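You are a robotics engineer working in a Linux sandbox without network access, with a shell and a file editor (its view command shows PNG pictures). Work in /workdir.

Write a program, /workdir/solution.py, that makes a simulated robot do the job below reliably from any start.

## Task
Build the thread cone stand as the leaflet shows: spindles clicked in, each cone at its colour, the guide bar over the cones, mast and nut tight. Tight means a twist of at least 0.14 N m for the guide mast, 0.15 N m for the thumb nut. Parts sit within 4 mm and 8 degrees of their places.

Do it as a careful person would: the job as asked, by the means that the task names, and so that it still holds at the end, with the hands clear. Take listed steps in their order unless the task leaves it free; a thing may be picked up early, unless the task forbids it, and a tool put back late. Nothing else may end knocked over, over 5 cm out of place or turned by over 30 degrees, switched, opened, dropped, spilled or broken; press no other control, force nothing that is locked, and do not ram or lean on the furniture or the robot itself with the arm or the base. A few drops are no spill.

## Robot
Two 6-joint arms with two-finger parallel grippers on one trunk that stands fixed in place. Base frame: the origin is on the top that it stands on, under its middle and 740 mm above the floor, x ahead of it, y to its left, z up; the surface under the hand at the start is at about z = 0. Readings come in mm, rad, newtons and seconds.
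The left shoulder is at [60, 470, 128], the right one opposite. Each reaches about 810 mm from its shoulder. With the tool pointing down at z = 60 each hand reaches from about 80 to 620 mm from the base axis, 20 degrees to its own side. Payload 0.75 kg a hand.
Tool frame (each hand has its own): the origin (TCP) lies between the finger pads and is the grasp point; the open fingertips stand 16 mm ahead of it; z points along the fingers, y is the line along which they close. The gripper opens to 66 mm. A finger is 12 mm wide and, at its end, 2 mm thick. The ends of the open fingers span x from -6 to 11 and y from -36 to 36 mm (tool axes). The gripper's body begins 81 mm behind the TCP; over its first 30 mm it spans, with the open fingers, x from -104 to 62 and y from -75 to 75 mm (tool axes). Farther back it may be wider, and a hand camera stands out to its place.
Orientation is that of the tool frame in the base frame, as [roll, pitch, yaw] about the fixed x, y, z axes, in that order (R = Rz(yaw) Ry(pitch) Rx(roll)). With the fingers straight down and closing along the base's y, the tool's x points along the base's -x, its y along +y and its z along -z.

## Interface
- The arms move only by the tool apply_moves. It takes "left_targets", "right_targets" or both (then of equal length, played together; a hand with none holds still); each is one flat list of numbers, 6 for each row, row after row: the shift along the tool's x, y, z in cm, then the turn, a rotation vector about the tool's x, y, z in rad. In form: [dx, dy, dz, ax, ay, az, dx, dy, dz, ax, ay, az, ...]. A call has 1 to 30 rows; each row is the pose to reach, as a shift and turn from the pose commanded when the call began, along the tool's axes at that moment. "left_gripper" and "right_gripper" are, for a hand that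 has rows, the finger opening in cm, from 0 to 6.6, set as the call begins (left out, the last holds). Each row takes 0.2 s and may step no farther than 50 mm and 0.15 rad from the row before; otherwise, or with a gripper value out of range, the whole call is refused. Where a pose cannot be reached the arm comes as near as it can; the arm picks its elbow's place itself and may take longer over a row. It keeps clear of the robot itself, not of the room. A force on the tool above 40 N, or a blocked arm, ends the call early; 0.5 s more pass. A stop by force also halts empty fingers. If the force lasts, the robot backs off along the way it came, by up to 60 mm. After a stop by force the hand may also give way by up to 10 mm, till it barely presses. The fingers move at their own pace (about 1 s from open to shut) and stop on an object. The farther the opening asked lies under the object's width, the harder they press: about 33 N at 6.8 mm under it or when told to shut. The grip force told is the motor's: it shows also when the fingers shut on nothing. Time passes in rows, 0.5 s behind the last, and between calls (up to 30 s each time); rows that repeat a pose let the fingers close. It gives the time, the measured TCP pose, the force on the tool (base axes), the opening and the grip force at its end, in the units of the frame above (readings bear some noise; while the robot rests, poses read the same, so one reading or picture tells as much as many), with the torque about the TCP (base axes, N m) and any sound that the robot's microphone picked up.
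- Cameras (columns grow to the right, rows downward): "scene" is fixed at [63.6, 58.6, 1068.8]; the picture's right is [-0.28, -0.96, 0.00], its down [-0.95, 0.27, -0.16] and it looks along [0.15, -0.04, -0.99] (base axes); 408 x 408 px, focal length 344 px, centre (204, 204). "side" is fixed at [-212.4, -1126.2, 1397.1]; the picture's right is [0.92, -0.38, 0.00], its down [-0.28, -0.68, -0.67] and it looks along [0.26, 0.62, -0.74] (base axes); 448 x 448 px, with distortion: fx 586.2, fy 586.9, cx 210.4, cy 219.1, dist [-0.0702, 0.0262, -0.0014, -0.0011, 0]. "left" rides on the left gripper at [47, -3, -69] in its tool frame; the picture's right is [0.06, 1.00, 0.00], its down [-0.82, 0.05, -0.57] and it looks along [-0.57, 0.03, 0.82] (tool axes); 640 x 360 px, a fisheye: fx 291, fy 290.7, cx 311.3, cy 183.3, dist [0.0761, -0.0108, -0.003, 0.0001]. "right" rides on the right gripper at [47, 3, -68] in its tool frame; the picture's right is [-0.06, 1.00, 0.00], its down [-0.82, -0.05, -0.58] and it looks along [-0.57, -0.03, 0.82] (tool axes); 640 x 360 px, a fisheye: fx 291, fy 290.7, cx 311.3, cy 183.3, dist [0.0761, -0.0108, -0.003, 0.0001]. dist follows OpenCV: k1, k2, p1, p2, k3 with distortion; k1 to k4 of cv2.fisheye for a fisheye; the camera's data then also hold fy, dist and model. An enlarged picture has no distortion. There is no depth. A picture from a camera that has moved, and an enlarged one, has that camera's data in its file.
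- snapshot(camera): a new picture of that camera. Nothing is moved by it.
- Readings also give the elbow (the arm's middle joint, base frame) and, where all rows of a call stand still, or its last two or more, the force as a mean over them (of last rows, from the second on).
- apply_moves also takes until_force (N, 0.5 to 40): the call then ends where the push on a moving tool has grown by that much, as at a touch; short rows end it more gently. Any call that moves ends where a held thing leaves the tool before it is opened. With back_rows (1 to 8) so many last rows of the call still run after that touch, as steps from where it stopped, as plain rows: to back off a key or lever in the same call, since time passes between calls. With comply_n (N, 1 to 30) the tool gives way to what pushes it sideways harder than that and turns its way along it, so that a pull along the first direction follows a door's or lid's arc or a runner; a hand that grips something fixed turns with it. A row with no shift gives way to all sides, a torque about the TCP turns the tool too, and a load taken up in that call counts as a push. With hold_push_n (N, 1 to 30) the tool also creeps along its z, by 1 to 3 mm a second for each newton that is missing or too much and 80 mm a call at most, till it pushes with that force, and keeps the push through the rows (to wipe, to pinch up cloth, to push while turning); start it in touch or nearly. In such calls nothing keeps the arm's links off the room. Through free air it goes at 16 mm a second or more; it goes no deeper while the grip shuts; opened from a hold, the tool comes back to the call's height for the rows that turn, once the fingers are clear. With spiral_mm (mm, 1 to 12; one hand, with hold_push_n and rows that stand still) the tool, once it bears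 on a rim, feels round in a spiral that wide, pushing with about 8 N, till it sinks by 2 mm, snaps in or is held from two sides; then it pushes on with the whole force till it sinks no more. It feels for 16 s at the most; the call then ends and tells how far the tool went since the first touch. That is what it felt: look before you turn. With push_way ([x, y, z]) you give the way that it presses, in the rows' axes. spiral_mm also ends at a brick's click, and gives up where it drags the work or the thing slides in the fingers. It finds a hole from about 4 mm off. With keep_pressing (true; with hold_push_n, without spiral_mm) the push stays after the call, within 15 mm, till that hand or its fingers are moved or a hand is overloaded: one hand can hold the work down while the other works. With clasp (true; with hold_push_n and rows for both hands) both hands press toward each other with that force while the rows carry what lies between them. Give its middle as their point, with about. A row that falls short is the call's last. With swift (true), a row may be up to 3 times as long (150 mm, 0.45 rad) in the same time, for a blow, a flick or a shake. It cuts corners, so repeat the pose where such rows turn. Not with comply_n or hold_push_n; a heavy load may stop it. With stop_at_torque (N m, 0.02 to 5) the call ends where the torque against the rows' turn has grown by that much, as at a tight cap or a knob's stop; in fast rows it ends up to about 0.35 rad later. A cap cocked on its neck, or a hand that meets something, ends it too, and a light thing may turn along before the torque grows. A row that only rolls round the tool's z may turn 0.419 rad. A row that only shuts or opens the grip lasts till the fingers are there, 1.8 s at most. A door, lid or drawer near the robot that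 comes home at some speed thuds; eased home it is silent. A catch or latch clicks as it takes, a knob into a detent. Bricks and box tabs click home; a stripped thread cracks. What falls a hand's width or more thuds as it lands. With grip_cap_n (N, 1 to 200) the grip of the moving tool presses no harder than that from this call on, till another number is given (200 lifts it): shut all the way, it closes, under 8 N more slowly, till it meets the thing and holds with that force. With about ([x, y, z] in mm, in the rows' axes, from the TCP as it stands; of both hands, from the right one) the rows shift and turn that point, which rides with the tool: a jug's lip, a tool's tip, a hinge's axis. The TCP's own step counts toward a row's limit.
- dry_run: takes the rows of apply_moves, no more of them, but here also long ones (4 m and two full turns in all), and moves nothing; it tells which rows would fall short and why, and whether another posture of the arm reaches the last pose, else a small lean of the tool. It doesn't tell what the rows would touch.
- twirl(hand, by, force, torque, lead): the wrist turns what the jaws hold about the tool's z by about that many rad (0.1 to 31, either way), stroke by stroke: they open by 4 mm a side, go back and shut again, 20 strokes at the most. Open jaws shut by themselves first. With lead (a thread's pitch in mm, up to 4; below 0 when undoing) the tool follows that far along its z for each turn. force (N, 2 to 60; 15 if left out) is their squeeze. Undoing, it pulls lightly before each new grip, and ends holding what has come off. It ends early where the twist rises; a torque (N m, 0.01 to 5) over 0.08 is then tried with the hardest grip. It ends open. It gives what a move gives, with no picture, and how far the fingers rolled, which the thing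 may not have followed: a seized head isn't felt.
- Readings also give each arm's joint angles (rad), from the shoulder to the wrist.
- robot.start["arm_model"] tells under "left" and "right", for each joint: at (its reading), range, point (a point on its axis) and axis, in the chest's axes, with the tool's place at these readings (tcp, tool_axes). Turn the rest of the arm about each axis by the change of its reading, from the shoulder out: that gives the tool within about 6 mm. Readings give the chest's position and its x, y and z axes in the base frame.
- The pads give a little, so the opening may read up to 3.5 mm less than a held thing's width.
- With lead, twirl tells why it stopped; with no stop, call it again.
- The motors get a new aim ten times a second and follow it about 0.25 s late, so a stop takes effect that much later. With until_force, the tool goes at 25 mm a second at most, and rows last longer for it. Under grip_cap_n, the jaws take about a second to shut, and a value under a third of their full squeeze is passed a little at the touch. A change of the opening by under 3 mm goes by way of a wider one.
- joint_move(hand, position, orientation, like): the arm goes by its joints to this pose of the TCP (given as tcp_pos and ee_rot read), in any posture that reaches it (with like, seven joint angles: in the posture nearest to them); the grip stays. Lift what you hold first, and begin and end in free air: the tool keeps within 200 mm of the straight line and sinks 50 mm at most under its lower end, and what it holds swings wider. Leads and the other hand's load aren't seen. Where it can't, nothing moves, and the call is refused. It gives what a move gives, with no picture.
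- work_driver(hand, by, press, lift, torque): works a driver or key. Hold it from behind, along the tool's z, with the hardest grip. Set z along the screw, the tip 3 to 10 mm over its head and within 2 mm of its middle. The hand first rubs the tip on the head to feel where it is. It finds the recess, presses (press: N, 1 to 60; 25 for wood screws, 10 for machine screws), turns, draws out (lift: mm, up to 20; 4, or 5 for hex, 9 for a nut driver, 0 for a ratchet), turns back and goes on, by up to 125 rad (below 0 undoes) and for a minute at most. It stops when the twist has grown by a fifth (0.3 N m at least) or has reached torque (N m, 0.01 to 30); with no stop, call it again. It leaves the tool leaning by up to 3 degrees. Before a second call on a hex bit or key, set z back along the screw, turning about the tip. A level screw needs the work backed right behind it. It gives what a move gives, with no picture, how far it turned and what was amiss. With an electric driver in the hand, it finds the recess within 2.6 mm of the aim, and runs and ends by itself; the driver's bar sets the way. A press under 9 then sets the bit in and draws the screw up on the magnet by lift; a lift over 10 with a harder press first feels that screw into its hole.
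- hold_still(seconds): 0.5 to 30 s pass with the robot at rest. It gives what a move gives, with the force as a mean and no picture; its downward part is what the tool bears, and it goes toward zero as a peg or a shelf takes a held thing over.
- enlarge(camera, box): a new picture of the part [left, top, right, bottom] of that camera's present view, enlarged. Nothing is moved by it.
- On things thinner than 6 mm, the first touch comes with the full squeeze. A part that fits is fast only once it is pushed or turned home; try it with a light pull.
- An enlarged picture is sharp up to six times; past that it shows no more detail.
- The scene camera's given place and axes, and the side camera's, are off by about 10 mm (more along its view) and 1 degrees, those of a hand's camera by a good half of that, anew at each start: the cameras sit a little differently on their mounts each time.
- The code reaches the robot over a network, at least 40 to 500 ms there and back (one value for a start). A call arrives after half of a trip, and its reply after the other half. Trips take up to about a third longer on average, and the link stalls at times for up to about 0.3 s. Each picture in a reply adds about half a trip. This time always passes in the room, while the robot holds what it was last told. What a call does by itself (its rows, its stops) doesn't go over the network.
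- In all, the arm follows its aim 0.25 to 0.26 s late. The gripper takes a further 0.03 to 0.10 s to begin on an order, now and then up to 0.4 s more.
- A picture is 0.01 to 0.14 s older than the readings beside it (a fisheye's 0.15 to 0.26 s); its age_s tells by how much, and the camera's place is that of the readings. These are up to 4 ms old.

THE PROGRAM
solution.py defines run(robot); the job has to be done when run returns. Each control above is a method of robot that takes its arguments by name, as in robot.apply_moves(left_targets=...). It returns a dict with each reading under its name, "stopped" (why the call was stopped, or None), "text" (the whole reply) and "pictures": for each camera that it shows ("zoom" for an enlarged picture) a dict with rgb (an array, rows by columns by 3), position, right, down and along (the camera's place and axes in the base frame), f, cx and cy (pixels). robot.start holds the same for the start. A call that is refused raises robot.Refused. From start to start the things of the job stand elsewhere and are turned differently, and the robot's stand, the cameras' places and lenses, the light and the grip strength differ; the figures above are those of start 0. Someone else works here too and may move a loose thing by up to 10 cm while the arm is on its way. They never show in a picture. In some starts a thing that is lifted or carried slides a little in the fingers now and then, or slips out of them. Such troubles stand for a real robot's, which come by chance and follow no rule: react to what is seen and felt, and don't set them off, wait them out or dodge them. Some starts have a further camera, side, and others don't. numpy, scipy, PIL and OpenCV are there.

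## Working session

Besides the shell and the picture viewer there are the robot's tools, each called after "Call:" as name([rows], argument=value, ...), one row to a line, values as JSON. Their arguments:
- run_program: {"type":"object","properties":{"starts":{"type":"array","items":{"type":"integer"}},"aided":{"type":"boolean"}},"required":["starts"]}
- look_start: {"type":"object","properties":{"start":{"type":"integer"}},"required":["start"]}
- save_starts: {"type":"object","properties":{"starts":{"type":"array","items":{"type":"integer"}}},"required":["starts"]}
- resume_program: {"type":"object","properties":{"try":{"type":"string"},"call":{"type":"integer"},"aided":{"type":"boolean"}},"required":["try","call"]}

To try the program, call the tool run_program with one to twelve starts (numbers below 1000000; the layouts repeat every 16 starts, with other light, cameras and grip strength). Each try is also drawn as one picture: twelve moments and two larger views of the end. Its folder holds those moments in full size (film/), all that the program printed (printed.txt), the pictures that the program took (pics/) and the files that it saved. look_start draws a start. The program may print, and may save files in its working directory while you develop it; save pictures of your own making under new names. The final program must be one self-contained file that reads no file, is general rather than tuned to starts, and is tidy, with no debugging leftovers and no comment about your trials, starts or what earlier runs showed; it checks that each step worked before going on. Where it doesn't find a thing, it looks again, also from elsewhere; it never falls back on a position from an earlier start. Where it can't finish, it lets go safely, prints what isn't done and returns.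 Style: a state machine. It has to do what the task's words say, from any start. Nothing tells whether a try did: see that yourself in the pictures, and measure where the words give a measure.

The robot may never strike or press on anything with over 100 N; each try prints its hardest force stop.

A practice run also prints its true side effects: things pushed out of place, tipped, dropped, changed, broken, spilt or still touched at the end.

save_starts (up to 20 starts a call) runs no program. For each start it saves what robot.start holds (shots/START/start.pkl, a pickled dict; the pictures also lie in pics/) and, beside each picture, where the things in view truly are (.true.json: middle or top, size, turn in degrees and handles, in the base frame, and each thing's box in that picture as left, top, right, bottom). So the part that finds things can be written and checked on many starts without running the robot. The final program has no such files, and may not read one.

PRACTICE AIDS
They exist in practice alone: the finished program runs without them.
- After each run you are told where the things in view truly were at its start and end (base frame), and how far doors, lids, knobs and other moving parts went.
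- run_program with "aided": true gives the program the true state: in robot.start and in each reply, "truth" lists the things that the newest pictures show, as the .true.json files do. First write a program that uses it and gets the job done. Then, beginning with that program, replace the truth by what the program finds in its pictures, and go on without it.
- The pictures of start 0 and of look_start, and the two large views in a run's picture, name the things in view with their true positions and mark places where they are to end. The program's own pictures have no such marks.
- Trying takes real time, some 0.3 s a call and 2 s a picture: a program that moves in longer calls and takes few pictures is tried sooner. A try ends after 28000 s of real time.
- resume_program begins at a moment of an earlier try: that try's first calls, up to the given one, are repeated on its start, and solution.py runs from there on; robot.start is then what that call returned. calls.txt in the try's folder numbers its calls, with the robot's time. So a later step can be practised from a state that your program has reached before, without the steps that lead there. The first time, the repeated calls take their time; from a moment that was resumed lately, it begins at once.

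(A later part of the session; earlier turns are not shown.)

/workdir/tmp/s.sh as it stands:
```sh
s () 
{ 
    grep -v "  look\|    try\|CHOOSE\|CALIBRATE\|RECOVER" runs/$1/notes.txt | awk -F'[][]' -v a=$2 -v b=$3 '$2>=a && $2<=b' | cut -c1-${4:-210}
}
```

Call:
run_program(starts=[51,52,53,56,57,60,61,63,64,65])

```text
start 51: the program ran to its end; ended at 1186 s after 658 calls; force stops 0; side effects: none; picture: runs/030_start51/film.png
truly, at the start (base frame, mm): cone adapter middle [464.0, 296.0, 26.0], turned 12.0 degrees; cone adapter middle [324.0, 184.0, 26.0], turned -84.0 degrees; cone adapter middle [192.0, 313.0, 22.0], turned 56.0 degrees; cone adapter middle [150.0, -15.0, 17.0], turned 174.0 degrees; overlocker cone middle [131.0, -314.0, 41.0], turned 27.0 degrees; overlocker cone middle [343.0, -380.0, 50.0], turned -14.0 degrees; overlocker cone middle [240.0, -243.0, 50.0], turned -50.0 degrees; overlocker cone middle [376.0, -269.0, 50.0], turned 69.0 degrees; thread guide bar middle [455.0, -50.0, 24.0], turned -90.0 degrees; steel spindle middle [260.0, 312.0, 53.0], turned -90.0 degrees; steel spindle middle [260.0, 267.0, 53.0], turned -90.0 degrees; steel spindle middle [260.0, 222.0, 53.0], turned -90.0 degrees; steel spindle middle [260.0, 177.0, 53.0], turned -90.0 degrees; guide mast middle [440.0, 150.0, 93.0], turned -90.0 degrees; thumb nut middle [400.0, -135.0, 17.0], turned -7.0 degrees; cone stand base middle [320.0, -40.0, 23.0], turned -90.0 degrees
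truly, at the end (base frame, mm): cone adapter middle [321.0, 78.0, 42.0], turned -17.0 degrees; cone adapter middle [320.0, 10.0, 42.0], turned 36.0 degrees; cone adapter middle [320.0, -90.0, 42.0], turned -126.0 degrees; cone adapter middle [320.0, -158.0, 42.0], turned 153.0 degrees; overlocker cone middle [321.0, 79.0, 74.0], turned 157.0 degrees; overlocker cone middle [320.0, 12.0, 74.0], turned 105.0 degrees; overlocker cone middle [320.0, -91.0, 74.0], turned -30.0 degrees; overlocker cone middle [321.0, -157.0, 74.0], turned -42.0 degrees; thread guide bar middle [321.0, -39.0, 180.0], turned -90.0 degrees; steel spindle middle [320.0, 10.0, 53.0], turned -40.0 degrees; steel spindle middle [320.0, 78.0, 53.0], turned -101.0 degrees; steel spindle middle [320.0, -90.0, 53.0], turned 2.0 degrees; steel spindle middle [320.0, -158.0, 53.0], turned 13.0 degrees; guide mast middle [320.0, -40.0, 109.0], turned -110.0 degrees; thumb nut middle [320.0, -40.0, 192.0], turned -144.0 degrees; red top middle [476.0, 468.0, 32.0], its own corners (two of the hem, then the upper outer ends) [[480.0, 389.0, 1.0], [472.0, 461.0, 1.0], [574.0, 517.0, 1.0], [399.0, 413.0, 1.0]], the middle of its top edge [498.0, 552.0, 5.0], 21% lying open
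The stand is built.
calls 658 real 1389 done 15 troubles 0

start 52: the program ran to its end; ended at 1303 s after 673 calls; force stops 0; side effects: none; picture: runs/030_start52/film.png
truly, at the start (base frame, mm): cone adapter middle [491.0, 309.0, 26.0], turned -25.0 degrees; cone adapter middle [343.0, 454.0, 26.0], turned 137.0 degrees; cone adapter middle [340.0, 389.0, 26.0], turned 25.0 degrees; cone adapter middle [115.0, 344.0, 17.0], turned -176.0 degrees; overlocker cone middle [123.0, -311.0, 41.0], turned -87.0 degrees; overlocker cone middle [365.0, -244.0, 50.0], turned -22.0 degrees; overlocker cone middle [282.0, -202.0, 50.0], turned 35.0 degrees; overlocker cone middle [350.0, -165.0, 50.0], turned -90.0 degrees; thread guide bar middle [455.0, 50.0, 24.0], turned -90.0 degrees; steel spindle middle [260.0, 412.0, 53.0], turned -90.0 degrees; steel spindle middle [260.0, 367.0, 53.0], turned -90.0 degrees; steel spindle middle [260.0, 322.0, 53.0], turned -90.0 degrees; steel spindle middle [260.0, 277.0, 53.0], turned -90.0 degrees; guide mast middle [440.0, 250.0, 93.0], turned -90.0 degrees; thumb nut middle [475.0, -138.0, 17.0], turned -176.0 degrees; red top middle [476.0, 568.0, 32.0], its own corners (two of the hem, then the upper outer ends) [[480.0, 489.0, 1.0], [472.0, 561.0, 1.0], [574.0, 617.0, 1.0], [399.0, 513.0, 1.0]], the middle of its top edge [498.0, 652.0, 5.0], 21% lying open
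truly, at the end (base frame, mm): cone adapter middle [319.0, -58.0, 42.0], turned -78.0 degrees; cone adapter middle [320.0, 10.0, 42.0], turned 66.0 degrees; cone adapter middle [319.0, 110.0, 42.0], turned 134.0 degrees; cone adapter middle [320.0, 178.0, 42.0], turned 55.0 degrees; overlocker cone middle [321.0, 178.0, 74.0], turned 0.0 degrees; overlocker cone middle [319.0, 110.0, 74.0], turned -112.0 degrees; overlocker cone middle [319.0, 9.0, 74.0], turned 55.0 degrees; overlocker cone middle [318.0, -59.0, 74.0], turned 0.0 degrees; thread guide bar middle [320.0, 60.0, 180.0], turned -90.0 degrees; steel spindle middle [320.0, -58.0, 53.0], turned 21.0 degrees; steel spindle middle [320.0, 110.0, 53.0], turned -40.0 degrees; steel spindle middle [320.0, 178.0, 53.0], turned -99.0 degrees; steel spindle middle [320.0, 10.0, 53.0], turned -119.0 degrees; guide mast middle [320.0, 60.0, 109.0], turned -125.0 degrees; thumb nut middle [320.0, 60.0, 192.0], turned -164.0 degrees; red top middle [476.0, 568.0, 32.0], its own corners (two of the hem, then the upper outer ends) [[480.0, 489.0, 1.0], [472.0, 561.0, 1.0], [574.0, 617.0, 1.0], [399.0, 513.0, 1.0]], the middle of its top edge [498.0, 652.0, 5.0], 21% lying open
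The stand is built.
calls 673 real 1482 done 15 troubles 0

start 53: the program ran to its end; ended at 1320 s after 767 calls; force stops 0; side effects: none; picture: runs/030_start53/film.png
truly, at the start (base frame, mm): cone adapter middle [325.0, 208.0, 26.0], turned 48.0 degrees; cone adapter middle [303.0, 374.0, 22.0], turned 148.0 degrees; cone adapter middle [305.0, 274.0, 26.0], turned 42.0 degrees; cone adapter middle [150.0, 61.0, 17.0], turned 22.0 degrees; overlocker cone middle [247.0, -411.0, 50.0], turned -177.0 degrees; overlocker cone middle [316.0, -498.0, 20.0], turned 179.0 degrees; overlocker cone middle [124.0, -294.0, 41.0], turned -29.0 degrees; overlocker cone middle [357.0, -313.0, 50.0], turned -119.0 degrees; thread guide bar middle [455.0, -50.0, 24.0], turned -90.0 degrees; steel spindle middle [260.0, 312.0, 53.0], turned -90.0 degrees; steel spindle middle [260.0, 267.0, 53.0], turned -90.0 degrees; steel spindle middle [260.0, 222.0, 53.0], turned -90.0 degrees; steel spindle middle [260.0, 177.0, 53.0], turned -90.0 degrees; guide mast middle [440.0, 150.0, 93.0], turned -90.0 degrees; thumb nut middle [430.0, -225.0, 17.0], turned -90.0 degrees; cone stand base middle [320.0, -40.0, 23.0], turned -90.0 degrees
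truly, at the end (base frame, mm): cone adapter middle [320.0, 10.0, 42.0], turned 179.0 degrees; cone adapter middle [319.0, -91.0, 42.0], turned 57.0 degrees; cone adapter middle [320.0, 77.0, 42.0], turned 148.0 degrees; cone adapter middle [319.0, -158.0, 42.0], turned -8.0 degrees; overlocker cone middle [320.0, 77.0, 74.0], turned 26.0 degrees; overlocker cone middle [321.0, 9.0, 74.0], turned -111.0 degrees; overlocker cone middle [319.0, -91.0, 74.0], turned -38.0 degrees; overlocker cone middle [319.0, -158.0, 74.0], turned -169.0 degrees; thread guide bar middle [319.0, -41.0, 180.0], turned -90.0 degrees; steel spindle middle [320.0, 10.0, 53.0], turned -30.0 degrees; steel spindle middle [320.0, 78.0, 53.0], turned -101.0 degrees; steel spindle middle [320.0, -90.0, 53.0], turned -19.0 degrees; steel spindle middle [320.0, -158.0, 53.0], turned 0.0 degrees; guide mast middle [320.0, -40.0, 109.0], turned -108.0 degrees; thumb nut middle [320.0, -40.0, 192.0], turned -47.0 degrees; red top middle [476.0, 468.0, 32.0], its own corners (two of the hem, then the upper outer ends) [[480.0, 389.0, 1.0], [472.0, 461.0, 1.0], [574.0, 517.0, 1.0], [399.0, 413.0, 1.0]], the middle of its top edge [498.0, 552.0, 5.0], 21% lying open
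inspect: the cream cone does not sit right
inspect: the nut does not sit right
pick: the right arm was stopped: stopped in row 8 (right hand): the held thing left the tool; the commanded pose is now the measured one
The stand is built.
calls 767 real 1496 done 15 troubles 3

start 56: the program ran to its end; ended at 1382 s after 669 calls; force stops 0; side effects: none; picture: runs/030_start56/film.png
truly, at the start (base frame, mm): cone adapter middle [192.0, 242.0, 22.0], turned 37.0 degrees; cone adapter middle [120.0, 32.0, 17.0], turned -35.0 degrees; cone adapter middle [456.0, 225.0, 26.0], turned 64.0 degrees; cone adapter middle [322.0, 237.0, 26.0], turned 7.0 degrees; overlocker cone middle [308.0, -424.0, 50.0], turned -70.0 degrees; overlocker cone middle [356.0, -339.0, 50.0], turned -69.0 degrees; overlocker cone middle [240.0, -272.0, 50.0], turned -136.0 degrees; overlocker cone middle [350.0, -265.0, 50.0], turned -90.0 degrees; thread guide bar middle [455.0, -50.0, 24.0], turned -90.0 degrees; steel spindle middle [260.0, 312.0, 53.0], turned -90.0 degrees; steel spindle middle [260.0, 267.0, 53.0], turned -90.0 degrees; steel spindle middle [260.0, 222.0, 53.0], turned -90.0 degrees; steel spindle middle [260.0, 177.0, 53.0], turned -90.0 degrees; guide mast middle [440.0, 150.0, 93.0], turned -90.0 degrees; thumb nut middle [469.0, -238.0, 17.0], turned 47.0 degrees; cone stand base middle [320.0, -40.0, 23.0], turned -90.0 degrees
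truly, at the end (base frame, mm): cone adapter middle [320.0, -91.0, 42.0], turned -146.0 degrees; cone adapter middle [319.0, -159.0, 42.0], turned -105.0 degrees; cone adapter middle [320.0, 77.0, 42.0], turned 47.0 degrees; cone adapter middle [320.0, 10.0, 42.0], turned 137.0 degrees; overlocker cone middle [320.0, 78.0, 74.0], turned -28.0 degrees; overlocker cone middle [320.0, 9.0, 74.0], turned 138.0 degrees; overlocker cone middle [319.0, -92.0, 74.0], turned -116.0 degrees; overlocker cone middle [319.0, -160.0, 74.0], turned -109.0 degrees; thread guide bar middle [320.0, -40.0, 180.0], turned -90.0 degrees; steel spindle middle [320.0, 78.0, 53.0], turned -104.0 degrees; steel spindle middle [320.0, -90.0, 53.0], turned 160.0 degrees; steel spindle middle [320.0, 10.0, 53.0], turned 130.0 degrees; steel spindle middle [320.0, -158.0, 53.0], turned -1.0 degrees; guide mast middle [320.0, -40.0, 109.0], turned -108.0 degrees; thumb nut middle [320.0, -40.0, 192.0], turned 94.0 degrees; red top middle [476.0, 468.0, 32.0], its own corners (two of the hem, then the upper outer ends) [[480.0, 389.0, 1.0], [472.0, 461.0, 1.0], [574.0, 517.0, 1.0], [399.0, 413.0, 1.0]], the middle of its top edge [498.0, 552.0, 5.0], 21% lying open
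place: the right arm was stopped: stopped in row 9 (right hand): the held thing left the tool; the commanded pose is now the measured one
The stand is built.
calls 669 real 1491 done 15 troubles 1

start 57: the program ran to its end; ended at 1408 s after 775 calls; force stops 0; side effects: none; picture: runs/030_start57/film.png
truly, at the start (base frame, mm): cone adapter middle [496.0, 189.0, 26.0], turned 44.0 degrees; cone adapter middle [229.0, -127.0, 26.0], turned -175.0 degrees; cone adapter middle [337.0, 129.0, 26.0], turned -105.0 degrees; cone adapter middle [191.0, 61.0, 22.0], turned -162.0 degrees; overlocker cone middle [270.0, -448.0, 50.0], turned -103.0 degrees; overlocker cone middle [383.0, -413.0, 50.0], turned 27.0 degrees; overlocker cone middle [173.0, -288.0, 41.0], turned -137.0 degrees; overlocker cone middle [343.0, -289.0, 50.0], turned 81.0 degrees; thread guide bar middle [455.0, -100.0, 24.0], turned -90.0 degrees; steel spindle middle [260.0, 262.0, 53.0], turned -90.0 degrees; steel spindle middle [260.0, 217.0, 53.0], turned -90.0 degrees; steel spindle middle [260.0, 172.0, 53.0], turned -90.0 degrees; steel spindle middle [260.0, 127.0, 53.0], turned -90.0 degrees; guide mast middle [440.0, 100.0, 93.0], turned -90.0 degrees; thumb nut middle [402.0, -177.0, 17.0], turned -28.0 degrees; cone stand base middle [320.0, -90.0, 23.0], turned -90.0 degrees
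truly, at the end (base frame, mm): cone adapter middle [319.0, -42.0, 42.0], turned -94.0 degrees; cone adapter middle [321.0, 27.0, 42.0], turned 165.0 degrees; cone adapter middle [319.0, -141.0, 42.0], turned -8.0 degrees; cone adapter middle [320.0, -210.0, 42.0], turned 45.0 degrees; overlocker cone middle [321.0, 27.0, 74.0], turned -43.0 degrees; overlocker cone middle [319.0, -42.0, 74.0], turned -32.0 degrees; overlocker cone middle [319.0, -141.0, 74.0], turned -136.0 degrees; overlocker cone middle [319.0, -211.0, 74.0], turned -148.0 degrees; thread guide bar middle [320.0, -91.0, 180.0], turned -90.0 degrees; steel spindle middle [320.0, 26.0, 53.0], turned -101.0 degrees; steel spindle middle [320.0, -42.0, 53.0], turned 142.0 degrees; steel spindle middle [320.0, -142.0, 53.0], turned 10.0 degrees; steel spindle middle [320.0, -210.0, 53.0], turned 12.0 degrees; guide mast middle [320.0, -92.0, 109.0], turned -90.0 degrees; thumb nut middle [320.0, -92.0, 192.0], turned 56.0 degrees; red top middle [476.0, 418.0, 32.0], its own corners (two of the hem, then the upper outer ends) [[480.0, 339.0, 1.0], [472.0, 411.0, 1.0], [574.0, 467.0, 1.0], [399.0, 363.0, 1.0]], the middle of its top edge [498.0, 502.0, 5.0], 21% lying open
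pick: the adapter is not where it was
inspect: the adapter does not sit right
inspect: the adapter does not sit right
pick: the fingers did not close on the adapter
The stand is built.
calls 775 real 1629 done 15 troubles 4

start 60: the program ran to its end; ended at 1314 s after 670 calls; force stops 0; side effects: none; picture: runs/030_start60/film.png
truly, at the start (base frame, mm): cone adapter middle [170.0, 271.0, 26.0], turned -95.0 degrees; cone adapter middle [171.0, -71.0, 26.0], turned 94.0 degrees; cone adapter middle [239.0, 306.0, 26.0], turned -3.0 degrees; cone adapter middle [45.0, 314.0, 17.0], turned -6.0 degrees; overlocker cone middle [202.0, -550.0, 20.0], turned 5.0 degrees; overlocker cone middle [315.0, -472.0, 50.0], turned -132.0 degrees; overlocker cone middle [173.0, -337.0, 50.0], turned -170.0 degrees; overlocker cone middle [334.0, -334.0, 50.0], turned -32.0 degrees; thread guide bar middle [405.0, -100.0, 24.0], turned -90.0 degrees; steel spindle middle [210.0, 262.0, 53.0], turned -90.0 degrees; steel spindle middle [210.0, 217.0, 53.0], turned -90.0 degrees; steel spindle middle [210.0, 172.0, 53.0], turned -90.0 degrees; steel spindle middle [210.0, 127.0, 53.0], turned -90.0 degrees; guide mast middle [390.0, 100.0, 93.0], turned -90.0 degrees; thumb nut middle [431.0, -262.0, 17.0], turned 159.0 degrees; red top middle [426.0, 418.0, 32.0], its own corners (two of the hem, then the upper outer ends) [[430.0, 339.0, 1.0], [422.0, 411.0, 1.0], [524.0, 467.0, 1.0], [349.0, 363.0, 1.0]], the middle of its top edge [448.0, 502.0, 5.0], 21% lying open
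truly, at the end (base frame, mm): cone adapter middle [269.0, -140.0, 42.0], turned 116.0 degrees; cone adapter middle [270.0, -209.0, 42.0], turned 74.0 degrees; cone adapter middle [270.0, 28.0, 42.0], turned 78.0 degrees; cone adapter middle [269.0, -41.0, 42.0], turned 154.0 degrees; overlocker cone middle [269.0, 28.0, 74.0], turned 23.0 degrees; overlocker cone middle [269.0, -42.0, 74.0], turned 178.0 degrees; overlocker cone middle [269.0, -140.0, 74.0], turned -120.0 degrees; overlocker cone middle [270.0, -209.0, 74.0], turned -2.0 degrees; thread guide bar middle [270.0, -90.0, 180.0], turned -91.0 degrees; steel spindle middle [270.0, 27.0, 53.0], turned -101.0 degrees; steel spindle middle [270.0, -41.0, 53.0], turned 140.0 degrees; steel spindle middle [269.0, -141.0, 53.0], turned -31.0 degrees; steel spindle middle [269.0, -209.0, 53.0], turned 12.0 degrees; guide mast middle [270.0, -91.0, 109.0], turned -110.0 degrees; thumb nut middle [270.0, -91.0, 192.0], turned -7.0 degrees; red top middle [426.0, 418.0, 32.0], its own corners (two of the hem, then the upper outer ends) [[430.0, 339.0, 1.0], [422.0, 411.0, 1.0], [524.0, 467.0, 1.0], [349.0, 363.0, 1.0]], the middle of its top edge [448.0, 502.0, 5.0], 21% lying open
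The stand is built.
calls 670 real 1457 done 15 troubles 0

start 61: the program ran to its end; ended at 1274 s after 697 calls; force stops 0; side effects: none; picture: runs/030_start61/film.png
truly, at the start (base frame, mm): cone adapter middle [389.0, 262.0, 26.0], turned -157.0 degrees; cone adapter middle [447.0, 171.0, 26.0], turned 54.0 degrees; cone adapter middle [159.0, 14.0, 26.0], turned 159.0 degrees; cone adapter middle [259.0, 356.0, 17.0], turned 23.0 degrees; overlocker cone middle [195.0, -457.0, 50.0], turned -135.0 degrees; overlocker cone middle [327.0, -402.0, 50.0], turned 116.0 degrees; overlocker cone middle [191.0, -338.0, 50.0], turned 150.0 degrees; overlocker cone middle [313.0, -290.0, 50.0], turned 155.0 degrees; thread guide bar middle [405.0, -100.0, 24.0], turned -90.0 degrees; steel spindle middle [210.0, 262.0, 53.0], turned -90.0 degrees; steel spindle middle [210.0, 217.0, 53.0], turned -90.0 degrees; steel spindle middle [210.0, 172.0, 53.0], turned -90.0 degrees; steel spindle middle [210.0, 127.0, 53.0], turned -90.0 degrees; guide mast middle [390.0, 100.0, 93.0], turned -90.0 degrees; thumb nut middle [445.0, -245.0, 17.0], turned 177.0 degrees; red top middle [426.0, 418.0, 32.0], its own corners (two of the hem, then the upper outer ends) [[430.0, 339.0, 1.0], [422.0, 411.0, 1.0], [524.0, 467.0, 1.0], [349.0, 363.0, 1.0]], the middle of its top edge [448.0, 502.0, 5.0], 21% lying open
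truly, at the end (base frame, mm): cone adapter middle [270.0, -41.0, 42.0], turned -10.0 degrees; cone adapter middle [270.0, 28.0, 42.0], turned 33.0 degrees; cone adapter middle [269.0, -209.0, 42.0], turned 127.0 degrees; cone adapter middle [270.0, -141.0, 42.0], turned -178.0 degrees; overlocker cone middle [271.0, 29.0, 74.0], turned 94.0 degrees; overlocker cone middle [270.0, -42.0, 74.0], turned 55.0 degrees; overlocker cone middle [269.0, -141.0, 74.0], turned 180.0 degrees; overlocker cone middle [268.0, -209.0, 74.0], turned -177.0 degrees; thread guide bar middle [269.0, -90.0, 180.0], turned -90.0 degrees; steel spindle middle [270.0, 27.0, 53.0], turned -110.0 degrees; steel spindle middle [270.0, -41.0, 53.0], turned 139.0 degrees; steel spindle middle [270.0, -141.0, 53.0], turned -9.0 degrees; steel spindle middle [269.0, -209.0, 53.0], turned 13.0 degrees; guide mast middle [270.0, -91.0, 109.0], turned -112.0 degrees; thumb nut middle [270.0, -91.0, 192.0], turned 97.0 degrees; red top middle [426.0, 418.0, 32.0], its own corners (two of the hem, then the upper outer ends) [[430.0, 339.0, 1.0], [422.0, 411.0, 1.0], [524.0, 467.0, 1.0], [349.0, 363.0, 1.0]], the middle of its top edge [448.0, 502.0, 5.0], 21% lying open
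The stand is built.
calls 697 real 1465 done 15 troubles 0

start 63: the program ran to its end; ended at 1439 s after 738 calls; force stops 0; side effects: none; picture: runs/030_start63/film.png
truly, at the start (base frame, mm): cone adapter middle [192.0, 288.0, 22.0], turned 99.0 degrees; cone adapter middle [120.0, -1.0, 17.0], turned -103.0 degrees; cone adapter middle [372.0, 286.0, 26.0], turned 134.0 degrees; cone adapter middle [305.0, 176.0, 26.0], turned 122.0 degrees; overlocker cone middle [300.0, -353.0, 50.0], turned -76.0 degrees; overlocker cone middle [373.0, -415.0, 50.0], turned -75.0 degrees; overlocker cone middle [135.0, -325.0, 20.0], turned 74.0 degrees; overlocker cone middle [350.0, -265.0, 50.0], turned -90.0 degrees; thread guide bar middle [455.0, -50.0, 24.0], turned -90.0 degrees; steel spindle middle [260.0, 312.0, 53.0], turned -90.0 degrees; steel spindle middle [260.0, 267.0, 53.0], turned -90.0 degrees; steel spindle middle [260.0, 222.0, 53.0], turned -90.0 degrees; steel spindle middle [260.0, 177.0, 53.0], turned -90.0 degrees; guide mast middle [440.0, 150.0, 93.0], turned -90.0 degrees; thumb nut middle [465.0, -224.0, 17.0], turned 38.0 degrees; cone stand base middle [320.0, -40.0, 23.0], turned -90.0 degrees
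truly, at the end (base frame, mm): cone adapter middle [320.0, -90.0, 42.0], turned -80.0 degrees; cone adapter middle [320.0, -158.0, 42.0], turned -94.0 degrees; cone adapter middle [320.0, 10.0, 42.0], turned -108.0 degrees; cone adapter middle [321.0, 77.0, 42.0], turned -120.0 degrees; overlocker cone middle [321.0, 77.0, 74.0], turned -138.0 degrees; overlocker cone middle [321.0, 11.0, 74.0], turned 164.0 degrees; overlocker cone middle [319.0, -90.0, 74.0], turned 80.0 degrees; overlocker cone middle [320.0, -159.0, 74.0], turned -82.0 degrees; thread guide bar middle [320.0, -41.0, 180.0], turned -90.0 degrees; steel spindle middle [320.0, 9.0, 53.0], turned -21.0 degrees; steel spindle middle [320.0, 77.0, 53.0], turned -100.0 degrees; steel spindle middle [320.0, -91.0, 53.0], turned 2.0 degrees; steel spindle middle [320.0, -159.0, 53.0], turned -11.0 degrees; guide mast middle [320.0, -41.0, 109.0], turned -142.0 degrees; thumb nut middle [320.0, -41.0, 192.0], turned -141.0 degrees; red top middle [476.0, 468.0, 32.0], its own corners (two of the hem, then the upper outer ends) [[480.0, 389.0, 1.0], [472.0, 461.0, 1.0], [574.0, 517.0, 1.0], [399.0, 413.0, 1.0]], the middle of its top edge [498.0, 552.0, 5.0], 21% lying open
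pick: the adapter is not where it was
The stand is built.
calls 738 real 1562 done 15 troubles 1

start 64: the program ran to its end; ended at 1640 s after 869 calls; force stops 1, the hardest at 45 N; side effects: none; picture: runs/030_start64/film.png
truly, at the start (base frame, mm): cone adapter middle [305.0, 151.0, 26.0], turned 113.0 degrees; cone adapter middle [479.0, 200.0, 26.0], turned 55.0 degrees; cone adapter middle [194.0, 151.0, 23.0], turned -73.0 degrees; cone adapter middle [480.0, 276.0, 26.0], turned -177.0 degrees; overlocker cone middle [204.0, -475.0, 41.0], turned -105.0 degrees; overlocker cone middle [368.0, -411.0, 50.0], turned -38.0 degrees; overlocker cone middle [229.0, -263.0, 50.0], turned 46.0 degrees; overlocker cone middle [342.0, -282.0, 50.0], turned -151.0 degrees; thread guide bar middle [455.0, -50.0, 24.0], turned -90.0 degrees; steel spindle middle [260.0, 312.0, 53.0], turned -90.0 degrees; steel spindle middle [260.0, 267.0, 53.0], turned -90.0 degrees; steel spindle middle [260.0, 222.0, 53.0], turned -90.0 degrees; steel spindle middle [260.0, 177.0, 53.0], turned -90.0 degrees; guide mast middle [440.0, 150.0, 93.0], turned -90.0 degrees; thumb nut middle [454.0, -215.0, 17.0], turned 178.0 degrees; cone stand base middle [320.0, -40.0, 23.0], turned -90.0 degrees
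truly, at the end (base frame, mm): cone adapter middle [320.0, -160.0, 42.0], turned -118.0 degrees; cone adapter middle [320.0, -92.0, 42.0], turned 22.0 degrees; cone adapter middle [321.0, 9.0, 42.0], turned -3.0 degrees; cone adapter middle [321.0, 76.0, 42.0], turned 151.0 degrees; overlocker cone middle [322.0, 76.0, 74.0], turned 165.0 degrees; overlocker cone middle [321.0, 9.0, 74.0], turned 30.0 degrees; overlocker cone middle [320.0, -93.0, 74.0], turned 76.0 degrees; overlocker cone middle [319.0, -160.0, 74.0], turned -12.0 degrees; thread guide bar middle [321.0, -41.0, 180.0], turned -90.0 degrees; steel spindle middle [321.0, 77.0, 53.0], turned -110.0 degrees; steel spindle middle [321.0, -91.0, 53.0], turned 57.0 degrees; steel spindle middle [321.0, 9.0, 53.0], turned 133.0 degrees; steel spindle middle [320.0, -159.0, 53.0], turned 20.0 degrees; guide mast middle [321.0, -41.0, 109.0], turned -111.0 degrees; thumb nut middle [321.0, -41.0, 192.0], turned -131.0 degrees; red top middle [476.0, 468.0, 32.0], its own corners (two of the hem, then the upper outer ends) [[480.0, 389.0, 1.0], [472.0, 461.0, 1.0], [574.0, 517.0, 1.0], [399.0, 413.0, 1.0]], the middle of its top edge [498.0, 552.0, 5.0], 21% lying open
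inspect: the adapter does not sit right
place: the left arm was stopped: stopped in row 10 (left hand): the force on the tool passed its limit at 45 N (the readings are from after the stop); the commanded pose is now the measured one
inspect: the adapter does not sit right
inspect: the adapter does not sit right
pick: the fingers did not close on the adapter
The stand is built.
calls 869 real 1790 done 15 troubles 5

start 65: the program ran to its end; ended at 1363 s after 737 calls; force stops 0; side effects: none; picture: runs/030_start65/film.png
truly, at the start (base frame, mm): cone adapter middle [329.0, 151.0, 26.0], turned -122.0 degrees; cone adapter middle [94.0, 267.0, 17.0], turned -29.0 degrees; cone adapter middle [142.0, 177.0, 22.0], turned 160.0 degrees; cone adapter middle [145.0, 99.0, 23.0], turned 43.0 degrees; overlocker cone middle [189.0, -406.0, 50.0], turned -180.0 degrees; overlocker cone middle [318.0, -405.0, 50.0], turned -89.0 degrees; overlocker cone middle [87.0, -243.0, 20.0], turned -90.0 degrees; overlocker cone middle [300.0, -265.0, 50.0], turned -90.0 degrees; thread guide bar middle [405.0, -50.0, 24.0], turned -90.0 degrees; steel spindle middle [210.0, 312.0, 53.0], turned -90.0 degrees; steel spindle middle [210.0, 267.0, 53.0], turned -90.0 degrees; steel spindle middle [210.0, 222.0, 53.0], turned -90.0 degrees; steel spindle middle [210.0, 177.0, 53.0], turned -90.0 degrees; guide mast middle [390.0, 150.0, 93.0], turned -90.0 degrees; thumb nut middle [396.0, -215.0, 17.0], turned 175.0 degrees; cone stand base middle [270.0, -40.0, 23.0], turned -90.0 degrees
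truly, at the end (base frame, mm): cone adapter middle [270.0, 77.0, 42.0], turned -131.0 degrees; cone adapter middle [270.0, 9.0, 42.0], turned 161.0 degrees; cone adapter middle [270.0, -91.0, 42.0], turned -166.0 degrees; cone adapter middle [269.0, -159.0, 42.0], turned 60.0 degrees; overlocker cone middle [270.0, 76.0, 74.0], turned 20.0 degrees; overlocker cone middle [270.0, 8.0, 74.0], turned -139.0 degrees; overlocker cone middle [270.0, -90.0, 74.0], turned -136.0 degrees; overlocker cone middle [268.0, -159.0, 74.0], turned -83.0 degrees; thread guide bar middle [270.0, -41.0, 180.0], turned -90.0 degrees; steel spindle middle [270.0, 9.0, 53.0], turned -108.0 degrees; steel spindle middle [270.0, 77.0, 53.0], turned -95.0 degrees; steel spindle middle [270.0, -91.0, 53.0], turned -10.0 degrees; steel spindle middle [269.0, -159.0, 53.0], turned -23.0 degrees; guide mast middle [270.0, -41.0, 109.0], turned -111.0 degrees; thumb nut middle [270.0, -41.0, 192.0], turned 18.0 degrees; red top middle [426.0, 468.0, 32.0], its own corners (two of the hem, then the upper outer ends) [[430.0, 389.0, 1.0], [422.0, 461.0, 1.0], [524.0, 517.0, 1.0], [349.0, 413.0, 1.0]], the middle of its top edge [448.0, 552.0, 5.0], 21% lying open
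inspect: the spindle does not sit right
pick: the adapter is not where it was
The stand is built.
calls 737 real 1518 done 15 troubles 2
```

```bash
cd /workdir; cp solution.py tmp/solution_030.py; grep -c "MISS" runs/030_*/notes.txt; grep -h "DRY" runs/030_*/notes.txt; grep "MISS" runs/030_*/notes.txt | cut -c1-170 | head -20; grep "TROUBLE\|ERROR" runs/030_*/notes.txt | cut -c1-150; for r in runs/030_*; do echo $r $(wc -l < $r/calls.txt) $(grep -c dry_run $r/calls.txt); done
```

```text
runs/030_start51/notes.txt:3
runs/030_start52/notes.txt:0
runs/030_start53/notes.txt:2
runs/030_start56/notes.txt:1
runs/030_start57/notes.txt:0
runs/030_start60/notes.txt:0
runs/030_start61/notes.txt:3
runs/030_start63/notes.txt:5
runs/030_start64/notes.txt:2
runs/030_start65/notes.txt:2
runs/030_start51/notes.txt:[2]   MISS [ -0.2  22.4 -13.4  -5.    2.2  -9.9] [ 0.   4.   0.   0.   0.9  0.  -0.1  0.  -4.  -2.   0.  -3.9]
runs/030_start51/notes.txt:[621]   MISS [ -0.6 -15.6  26.6   2.7 -19.2   2.9] [ 2.3  6.1 -7.9  6.8  4.4  3.  -2.2  1.9 -6.5 -0.1  0.6 -1.7]
runs/030_start51/notes.txt:[629]   MISS [  0.1  15.3 -27.7  -0.1  18.3  -0.1] [  2.3   6.1 -11.9   6.8   4.4   3.   -2.2   5.9  -6.5  -0.1   4.6  -1.7]
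runs/030_start53/notes.txt:[5]   MISS [ -4.8  25.7 -11.9   5.2   2.5   4.9] [-1.9  4.   0.   2.1  1.   1.9  0.   0.  -4.   0.   0.   0. ]
runs/030_start53/notes.txt:[695]   MISS [  0.1  12.7 -24.7   0.9  13.9   4.5] [  0.2  14.6  -4.5   3.2   9.8   4.8  -0.    2.4 -12.6  -1.5   0.5  -2.6]
runs/030_start56/notes.txt:[562]   MISS [  0.5 -13.3  25.8  -0.2 -12.    0.9] [ 1.1  4.7  2.7  3.2  2.8  3.8 -2.1 -3.4 -4.2 -0.8 -8.2 -3.4]
runs/030_start61/notes.txt:[2]   MISS [  2.3  23.7 -14.2  -3.7   0.1  -2.9] [ 0.   4.   0.   0.   0.   0.   0.9  0.  -4.  -1.5  0.  -1.2]
runs/030_start61/notes.txt:[15]   MISS [ -0.7 -22.   36.8   6.4 -23.7   1.1] [-0.3  4.   4.   2.6  0.   0.4  0.9 -4.  -4.  -1.5 -4.  -1.2]
runs/030_start61/notes.txt:[690]   MISS [ -0.1 -16.4  24.3  -1.7 -11.3  -3.6] [ 0.8  4.6 -5.3  5.3 -1.2  1.8 -3.3  1.9  1.1 -0.6 -3.3 -6. ]
runs/030_start63/notes.txt:[427]   MISS [  0.3   2.8  22.8   7.4  -9.7 -14.8] [ 7.3  2.5  2.9  1.3 -6.3 -4.9  1.7 -0.6 14.6  2.6 -6.5 -1.1]
runs/030_start63/notes.txt:[635]   MISS [  0.6  14.3 -27.1   0.9  18.8  -1.2] [ 3.9  5.4 -4.7  1.7  0.7  7.  -1.6  2.4  2.6 -2.3 -3.5 -0.9]
runs/030_start63/notes.txt:[665]   MISS [  0.8   9.8 -24.8  -3.8  17.9  -6.3] [ 3.5  5.1 -8.1  2.9 -2.6  1.1 -1.4  5.1  5.  -1.8  1.2 -0.9]
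runs/030_start63/notes.txt:[695]   MISS [  0.1 -13.1  24.2   1.7 -10.    0.9] [ 3.5  4.4 -0.1  3.1  0.3  4.  -1.4 -2.9  3.8 -1.9 -6.7 -2. ]
runs/030_start63/notes.txt:[732]   MISS [  0.2 -17.9  23.7  -0.1 -10.9   0.1] [ 3.5 -0.7  3.9  3.1 -3.6  1.1 -1.4 -4.8 11.1 -0.4 -8.9 -2. ]
runs/030_start64/notes.txt:[794]   MISS [ -0.  -13.6  27.4  -2.1 -16.5  -6.1] [ 1.3  4.2  4.   2.8 -2.4  5.6 -1.  -2.7  6.6 -2.7 -9.1 -2.2]
runs/030_start64/notes.txt:[840]   MISS [ -4.1 -13.2  23.6   3.7 -14.9  -9. ] [ 2.3  2.5  4.4  0.9 -5.9  3.6  0.1 -3.1 11.  -3.4 -8.5 -0.5]
runs/030_start65/notes.txt:[224]   MISS [  8.3   4.3   0.4 -17.3  -1.4  28.4] [ 3.5  2.4 -5.   1.2 -6.4  4.   5.8  7.6  0.8 -6.1 -6.1 -3.8]
runs/030_start65/notes.txt:[534]   MISS [ -0.8   6.2 -25.   -3.2   7.5  -3.5] [ 5.3  9.6 -8.6 -1.4  8.5  3.4 -0.5  6.8 -9.2  0.8 -0.3  1.1]
runs/030_start53/notes.txt:[486] TROUBLE the cream cone does not sit right
runs/030_start53/notes.txt:[629] TROUBLE the nut does not sit right
runs/030_start53/notes.txt:[650] TROUBLE the right arm was stopped: stopped in row 8 (right hand): the held thing left the tool; the commanded pose is
runs/030_start56/notes.txt:[462] TROUBLE the right arm was stopped: stopped in row 9 (right hand): the held thing left the tool; the commanded pose is
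runs/030_start57/notes.txt:[268] TROUBLE the adapter is not where it was
runs/030_start57/notes.txt:[372] TROUBLE the adapter does not sit right
runs/030_start57/notes.txt:[422] TROUBLE the adapter does not sit right
runs/030_start57/notes.txt:[446] TROUBLE the fingers did not close on the adapter
runs/030_start63/notes.txt:[282] TROUBLE the adapter is not where it was
runs/030_start64/notes.txt:[388] TROUBLE the adapter does not sit right
runs/030_start64/notes.txt:[442] TROUBLE the left arm was stopped: stopped in row 10 (left hand): the force on the tool passed its limit at 45 N (the 
runs/030_start64/notes.txt:[450] TROUBLE the adapter does not sit right
runs/030_start64/notes.txt:[491] TROUBLE the adapter does not sit right
runs/030_start64/notes.txt:[513] TROUBLE the fingers did not close on the adapter
runs/030_start65/notes.txt:[179] TROUBLE the spindle does not sit right
runs/030_start65/notes.txt:[314] TROUBLE the adapter is not where it was
runs/030_start51 658 38
runs/030_start52 673 21
runs/030_start53 767 33
runs/030_start56 669 28
runs/030_start57 775 12
runs/030_start60 670 43
runs/030_start61 697 26
runs/030_start63 738 28
runs/030_start64 869 13
runs/030_start65 737 38
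```

```bash
cd /workdir; . tmp/s.sh; s 030_start57 335 480 230; echo; s 030_start64 352 545 230
```

```text
[335]   feed True gl0.2,-49.6,98.2 si0.2,-50.7,89.3(F1) 
[338]   lower  si0.2,-50.7,89.3(F1) gl0.5,-50.1,27.8 si-0.1,-50.5,25.1(F4) si-0.1,-50.4,25.1(F7) 
[338] LET_GO t=648 real 748 
[340] INSPECT t=652 real 750 
[342]   fit ADAPTER 0.86 moved [-0.2  0.   0.2] [ 0.5 -0.4 -0. ] at [ -0.3 -50.4  25.3] [ 0.4 -0.1] sd [0.11, 0.05, 0.12]
[342] PICK t=652 real 753 left adapter -> adapter at +50 mm h=23 lean=-30
[348]   fit ADAPTER 0.89 moved [ 0.7 -0.1 -0.6] [ 0.3 -0.1  0. ] at [175.7 278.7   9.1] [-0.  0.] sd [0.04, 0.04, 0.16]
[352]   settle  gl172.5,274.0,36.9 st173.0,274.6,36.6 st173.0,274.8,36.3 
[353]   shut 23.0 33.1
[355]   fit ADAPTER 0.89 moved [ 0.4 -0.3 -0.3] [-0.2 -0.1  0. ] at [175.7 279.3  39.9] [-0.3  0.3] sd [0.09, 0.08, 0.18]
[355] PLACE t=686 real 776 
[359]   fit ADAPTER 0.90 moved [-0.   0.  -0.2] [-0.   0.1  0. ] at [ -0.4  77.  115.3] [ 0.1 -0.1] sd [0.1, 0.06, 0.17]
[360]   fit SPINDLE 0.89 moved [0. 0. 0.] [-0.3 -0.2  0. ] at [-0. 50. 13.] [-0.2  0.3] sd [0.0, 0.0, 0.0]
[365]   feed True gl-1.7,51.6,98.0 st-0.9,51.0,97.3 st-0.4,50.5,97.9 si-0.0,49.6,90.6(F-1) 
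[368]   lower  si-0.0,49.6,90.6(F-1) gl1.0,36.1,74.2 si0.5,36.6,73.5(F12) si0.5,36.8,73.3(F11) 
[368] LET_GO t=712 real 821 
[370] INSPECT t=717 real 825 
[372]   fit ADAPTER 0.22 moved [-1.9  0.7 -1. ] [1.  0.1 0. ] at [-1.5 37.5 72.3] [-1.4  3.3] sd [0.11, 0.11, 0.34]
[372]   fit ADAPTER 0.52 moved [-2.3 17.6 -4.1] [-0.7  0.8 -0.1] at [-1.7 54.4 69.2] [-0.6  5. ] sd [0.07, 0.13, 0.47]
[372] TROUBLE the adapter does not sit right
[374] SURVEY t=722 real 830 
[385]   stock 1s lost | adapter:[312.1 -37.7 25.4],1
[385] PICK t=728 real 843 left adapter -> adapter at +50 mm h=23 lean=30
[391]   fit ADAPTER 0.83 moved [ 0.6 -0.3 -1. ] [-1.1 -0.2 -0. ] at [-85.9  58.8   9. ] [-0.2  0.3] sd [0.07, 0.08, 0.12]
[397]   settle  gl-88.3,59.3,38.9 st-87.4,59.7,37.4 
[398]   shut 23.5 32.9
[400]   fit ADAPTER 0.79 moved [-0.1  0.5 -0.3] [0.2 0.2 0. ] at [-85.   59.1  40.9] [-0.2  0.1] sd [0.07, 0.08, 0.08]
[400] PLACE t=752 real 859 
[404]   fit ADAPTER 0.82 moved [ 0.  0. -0.] [-0.1 -0.1  0. ] at [  0.1  40.1 116.8] [-0.2  0.2] sd [0.06, 0.09, 0.08]
[405]   fit SPINDLE 0.75 moved [0. 0. 0.] [-0.3  0.1 -0. ] at [ 0. 50. 13.] [0.1 0.3] sd [0.0, 0.0, 0.0]
[415]   feed True gl-0.1,51.6,97.8 st-0.4,49.5,98.0 st0.3,49.6,96.4 st0.8,50.3,95.8 st0.6,50.9,95.3 st0.1,51.0,94.8 gl-1.0,50.2,100.3 st-1.1,50.6,102.1 si-0.2,50.7,90.0(F1) 
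[418]   lower  si-0.2,50.7,90.0(F1) gl2.0,46.4,57.0 si1.9,46.3,57.0(F11) si2.0,46.2,57.0(F15) 
[418] LET_GO t=774 real 886 
[420] INSPECT t=778 real 890 
[422]   fit ADAPTER 0.81 moved [-1.1  3.6  2.1] [1.6 0.1 0. ] at [ 0.9 49.9 59.1] [-0.1  0.2] sd [0.05, 0.1, 0.11]
[422] TROUBLE the adapter does not sit right
[424] SURVEY t=782 real 895 
[436]   stock 1s lost |
[436] PICK t=791 real 910 left adapter -> adapter at +50 mm h=23 lean=30
[440]   fit ADAPTER 0.88 moved [ 0.9 -0.2  0. ] [ 0.1 -0.6  0. ] at [ 0.9 49.8 25.5] [-0.1  0.1] sd [0.07, 0.17, 0.19]
[445]   settle  gl1.1,51.7,55.9 st1.5,50.8,55.9 st0.5,50.6,54.8 st-0.3,52.0,52.8 
[446]   shut 28.6 33.1
[446] TROUBLE the fingers did not close on the adapter
[447] SURVEY t=816 real 927 
[459]   stock 1s lost |
[459] PICK t=828 real 946 left adapter -> adapter at +118 mm h=23 lean=15
[463]   fit ADAPTER 0.81 moved [-0.3 -0.1  0.1] [-0.  -0.1  0. ] at [ 0.6 50.6 59.2] [-0.2  0.2] sd [0.05, 0.07, 0.15]
[466]   settle  gl-0.8,50.1,88.5 st-0.0,50.5,87.4 
[467]   shut 23.4 33.0
[469]   fit ADAPTER 0.84 moved [ 0.3  0.  -0.3] [ 0.1  0.1 -0. ] at [  1.3  51.2 108.2] [-0.2 -0.1] sd [0.05, 0.07, 0.11]
[469] PLACE t=851 real 961 
[472]   fit ADAPTER 0.88 moved [-0.  0.  0.] [-0.  -0.1  0. ] at [  7.  106.7 118.7] [-0.4  0.5] sd [0.05, 0.07, 0.11]
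[473]   fit SPINDLE 0.55 moved [0. 0. 0.] [-0.3  0.3 -0. ] at [  0. 118.  13.] [0.3 0.3] sd [0.0, 0.0, 0.0]
[477]   feed True gl1.1,119.3,100.3 st0.9,117.9,99.8 si0.5,118.2,90.0(F-1) 
[480]   lower  si0.5,118.2,90.0(F-1) gl0.5,118.0,28.2 si0.2,118.4,25.3(F4) si0.2,118.4,25.2(F4) 
[480] LET_GO t=866 real 981 

[353] INSPECT t=693 real 749 
[355]   fit ADAPTER 0.86 moved [-0.1 -0.8  0.1] [ 0.4 -0.6 -0. ] at [   0.2 -117.6   24.6] [0.2 0. ] sd [0.09, 0.05, 0.18]
[355] PICK t=693 real 753 left adapter -> adapter at +50 mm h=23 lean=-30
[359]   fit ADAPTER 0.93 moved [ 0.2  0.2 -0.7] [-0.   0.5 -0. ] at [-118.9  191.4    6.9] [-23.8  -0. ] sd [0.07, 0.04, 0.16]
[361]   settle  gl-126.3,191.2,34.9 
[362]   shut 22.9 32.7
[364]   fit ADAPTER 0.92 moved [-0.3  0.5 -0.1] [ 0.1 -0.1  0.1] at [-118.4  193.4   35.1] [-23.9   0. ] sd [0.08, 0.09, 0.15]
[364] PLACE t=717 real 768 
[367]   fit ADAPTER 0.91 moved [-0.1 -0.  -0.1] [-0.   0.1  0. ] at [  0.7  78.1 114.6] [ 0.2 -0.3] sd [0.08, 0.05, 0.16]
[368]   fit SPINDLE 0.72 moved [0. 0. 0.] [-0.3 -0.3  0. ] at [-0. 50. 13.] [-0.3  0.3] sd [0.0, 0.0, 0.0]
[374]   feed True gl-2.0,50.7,99.0 st-1.1,50.2,98.3 st-0.7,50.0,98.4 si1.4,49.7,91.4(F0) si1.0,49.4,90.9(F5) 
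[377]   lower  si1.0,49.4,90.9(F5) gl1.3,34.3,70.9 si1.0,35.3,71.1(F12) si0.8,35.4,71.2(F13) 
[377] LET_GO t=740 real 793 
[379] INSPECT t=744 real 795 
[381]   fit ADAPTER 0.16 moved [ 0.3 -3.   1.3] [-1.6 -1.3  0. ] at [ 1.2 32.5 72.5] [-3.3  6.1] sd [0.13, 0.17, 0.41]
[381]   fit ADAPTER 0.29 moved [  3.1  16.5 -10.7] [-4.2 -4.   0.2] at [ 3.8 52.  60.5] [-6.   8.7] sd [0.11, 0.17, 0.5]
[385]   fit ADAPTER 0.16 moved [ 5.7  1.3 -1.8] [-0.6  1.3 -0.1] at [ 6.5 36.8 69.4] [-0.7  5.1] sd [0.08, 0.37, 0.43]
[385]   fit ADAPTER 0.26 moved [15.  -6.7  9.1] [ 0.7 -8.9  0.7] at [15.9 28.9 80.3] [-10.8   3.6] sd [0.08, 0.31, 0.23]
[388]   fit ADAPTER 0.22 moved [ 0.2 -1.3 -2.1] [ 0.5 -2.4  0.2] at [ 1.  34.1 69.1] [-4.4  4. ] sd [0.21, 0.19, 0.27]
[388]   fit ADAPTER 0.28 moved [  1.8 -14.    6.2] [ -1.  -13.3   1. ] at [ 2.8 21.5 77.4] [-15.2   5.2] sd [0.22, 0.2, 0.28]
[388] TROUBLE the adapter does not sit right
[389] SURVEY t=763 real 827 
[400]   stock 1s lost | adapter:[304.6  4.2 25.4],0
[400] PICK t=770 real 842 left adapter -> adapter at +118 mm h=23 lean=15
[403]   fit ADAPTER 0.88 moved [ 1.1  0.6 -0.7] [ 0.2 -0.2  0. ] at [159.2 316.4   9.2] [-0.2  0.1] sd [0.08, 0.04, 0.15]
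[405]   settle  gl159.0,317.3,39.0 
[406]   shut 22.9 32.7
[408]   fit ADAPTER 0.82 moved [ 0.1  0.3 -0.4] [0.3 0.2 0. ] at [159.2 318.2  37.3] [ 0.2 -0.4] sd [0.08, 0.05, 0.11]
[408] PLACE t=793 real 855 
[411]   fit ADAPTER 0.84 moved [-0.  0.  0.] [ 0. -0.  0.] at [  7.7 109.3 115. ] [0.  0.2] sd [0.06, 0.06, 0.11]
[412]   fit SPINDLE 0.63 moved [0. 0. 0.] [-0.   0.4 -0. ] at [  0. 118.  13.] [0.4 0. ] sd [0.0, 0.0, 0.0]
[416]   feed True gl1.3,117.7,98.1 st1.1,117.8,97.8 si0.5,118.6,89.2(F2) 
[418]   lower  si0.5,118.6,89.2(F2) gl-0.3,118.0,26.0 si0.2,117.9,24.8(F12) 
[418] LET_GO t=811 real 875 
[420] INSPECT t=814 real 877 
[422]   fit ADAPTER 0.88 moved [ 0.5 -0.2 -0.1] [-1.1 -0.9 -0. ] at [  0.7 117.7  24.7] [-0.1  0.1] sd [0.06, 0.07, 0.16]
[422] PICK t=814 real 882 left adapter -> adapter at +50 mm h=23 lean=30
[426]   fit ADAPTER 0.85 moved [ 0.6  0.3 -0.3] [ 0.9 -0.2  0. ] at [157.7 240.9   9.2] [-0.1 -0.3] sd [0.06, 0.09, 0.11]
[428]   settle  gl156.2,239.7,37.4 
[429]   shut 23.5 33.2
[431]   fit ADAPTER 0.83 moved [-0.2  0.4 -0.6] [-0.2  0.  -0. ] at [156.6 242.2  37.3] [ 0.1 -0.3] sd [0.06, 0.09, 0.07]
[431] PLACE t=834 real 897 
[435]   fit ADAPTER 0.82 moved [-0.   0.1 -0. ] [-0.  0.  0.] at [ -8.   50.8 114.6] [-0.1  0.1] sd [0.05, 0.09, 0.07]
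[436]   fit SPINDLE 0.64 moved [0. 0. 0.] [-0.3  0.3 -0. ] at [-0. 50. 13.] [0.3 0.3] sd [0.0, 0.0, 0.0]
[441]   feed True gl1.1,51.1,98.3 st0.8,50.6,97.3 si0.6,49.4,91.3(F1) si0.7,49.4,90.9(F5) 
[442]   reply apply_moves None stopped in row 10 (left hand): the force on the tool passed its limit at 45
[442]   lower FAILED si0.7,49.4,90.9(F5)
[442] TROUBLE the left arm was stopped: stopped in row 10 (left hand): the force on the tool passed its limit at 45 N (the readings are from after the stop); the commanded pose is now the measured one
[442] LET_GO t=856 real 921 
[444] INSPECT t=859 real 924 
[446]   fit ADAPTER 0.25 moved [ 1.5 -1.1  0.3] [-0.7 -0.6  0. ] at [ 0.8 45.2 82.9] [-0.3  2.4] sd [0.08, 0.23, 0.19]
[446]   fit ADAPTER 0.23 moved [-4.4 -7.8  5.1] [ 0.8  3.5 -0.1] at [-5.  38.4 87.7] [3.8 1. ] sd [0.1, 0.26, 0.2]
[450]   fit ADAPTER 0.19 moved [-2.9 -0.2 -2. ] [ 0.3 -1.4  0. ] at [-3.6 46.  80.6] [-1.2  1.4] sd [0.14, 0.22, 0.25]
[450]   fit ADAPTER 0.82 moved [  1.4   3.8 -23.4] [ 1.5 -0.4  0. ] at [ 0.6 50.1 59.1] [-0.1  0.2] sd [0.08, 0.12, 0.17]
[450] TROUBLE the adapter does not sit right
[451] SURVEY t=869 real 934 
[462]   stock 1s lost |
[462] PICK t=875 real 949 left adapter -> adapter at +50 mm h=23 lean=30
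[466]   fit ADAPTER 0.84 moved [-0.2  0.3 -0.2] [ 0.1  0.1 -0. ] at [ 0.5 50.3 58.9] [-0.1  0.2] sd [0.06, 0.09, 0.11]
[468]   settle  gl-0.4,51.6,88.8 
[469]   shut 23.1 33.1
[471]   fit ADAPTER 0.81 moved [ 0.4 -0.2  0. ] [ 0.3 -0.1 -0. ] at [  0.5  51.4 106.1] [-0.4 -0.3] sd [0.06, 0.08, 0.08]
[471] PLACE t=900 real 965 
[474]   fit ADAPTER 0.84 moved [-0.   0.1 -0. ] [-0.   0.1  0. ] at [ -8.1  51.9 115.8] [0.1 0.1] sd [0.05, 0.09, 0.07]
[475]   fit SPINDLE 0.63 moved [0. 0. 0.] [-0.6  0.2 -0. ] at [-0. 50. 13.] [0.2 0.6] sd [0.0, 0.0, 0.0]
[484]   feed True gl3.1,50.9,99.0 st2.7,50.9,96.9 st1.9,50.5,96.8 st1.1,50.1,96.5 st0.8,50.3,96.2 st-0.1,50.9,94.8 gl0.7,50.7,100.4 si0.5,51.0,89.1(F-2) 
[487]   lower  si0.5,51.0,89.1(F-2) gl0.3,47.3,55.7 si0.3,47.3,55.7(F16) si0.3,47.2,55.7(F15) 
[487] LET_GO t=924 real 993 
[489] INSPECT t=927 real 997 
[491]   fit ADAPTER 0.81 moved [-0.6  3.3  3. ] [ 0.8  0.3 -0. ] at [-0.4 50.5 58.7] [0.  0.2] sd [0.05, 0.1, 0.11]
[491] TROUBLE the adapter does not sit right
[493] SURVEY t=932 real 1003 
[505]   stock 1s lost |
[505] PICK t=941 real 1019 right adapter -> adapter at -50 mm h=23 lean=30
[509]   fit ADAPTER 0.91 moved [ 1.  -0.4  0. ] [ 0.3 -0.4  0. ] at [ 0.1 49.8 25.4] [-0.2 -0. ] sd [0.18, 0.06, 0.19]
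[512]   settle  gl-2.4,51.2,55.0 st-1.9,50.6,53.8 
[513]   shut 29.2 32.7
[513] TROUBLE the fingers did not close on the adapter
[515] SURVEY t=970 real 1038 
[527]   stock 1s lost |
[527] PICK t=980 real 1054 right adapter -> adapter at -50 mm h=23 lean=45
[533]   fit ADAPTER 0.87 moved [0.1 0.4 0.8] [ 0.2 -0.3  0. ] at [-0.2 50.7 59.5] [-0.3 -0. ] sd [0.13, 0.04, 0.07]
[539]   settle  gl-2.6,50.0,88.3 st-2.3,53.6,91.7 si-2.6,54.9,87.8(F1) st-3.1,52.3,83.8 gl-3.1,49.0,90.7 
[540]   shut 22.8 33.5
[542]   fit ADAPTER 0.84 moved [ 0.1  0.4 -0.2] [0.3 0.3 0. ] at [ -0.2  50.9 107. ] [ 0.  -0.9] sd [0.12, 0.05, 0.05]
[542] PLACE t=1011 real 1074 
```

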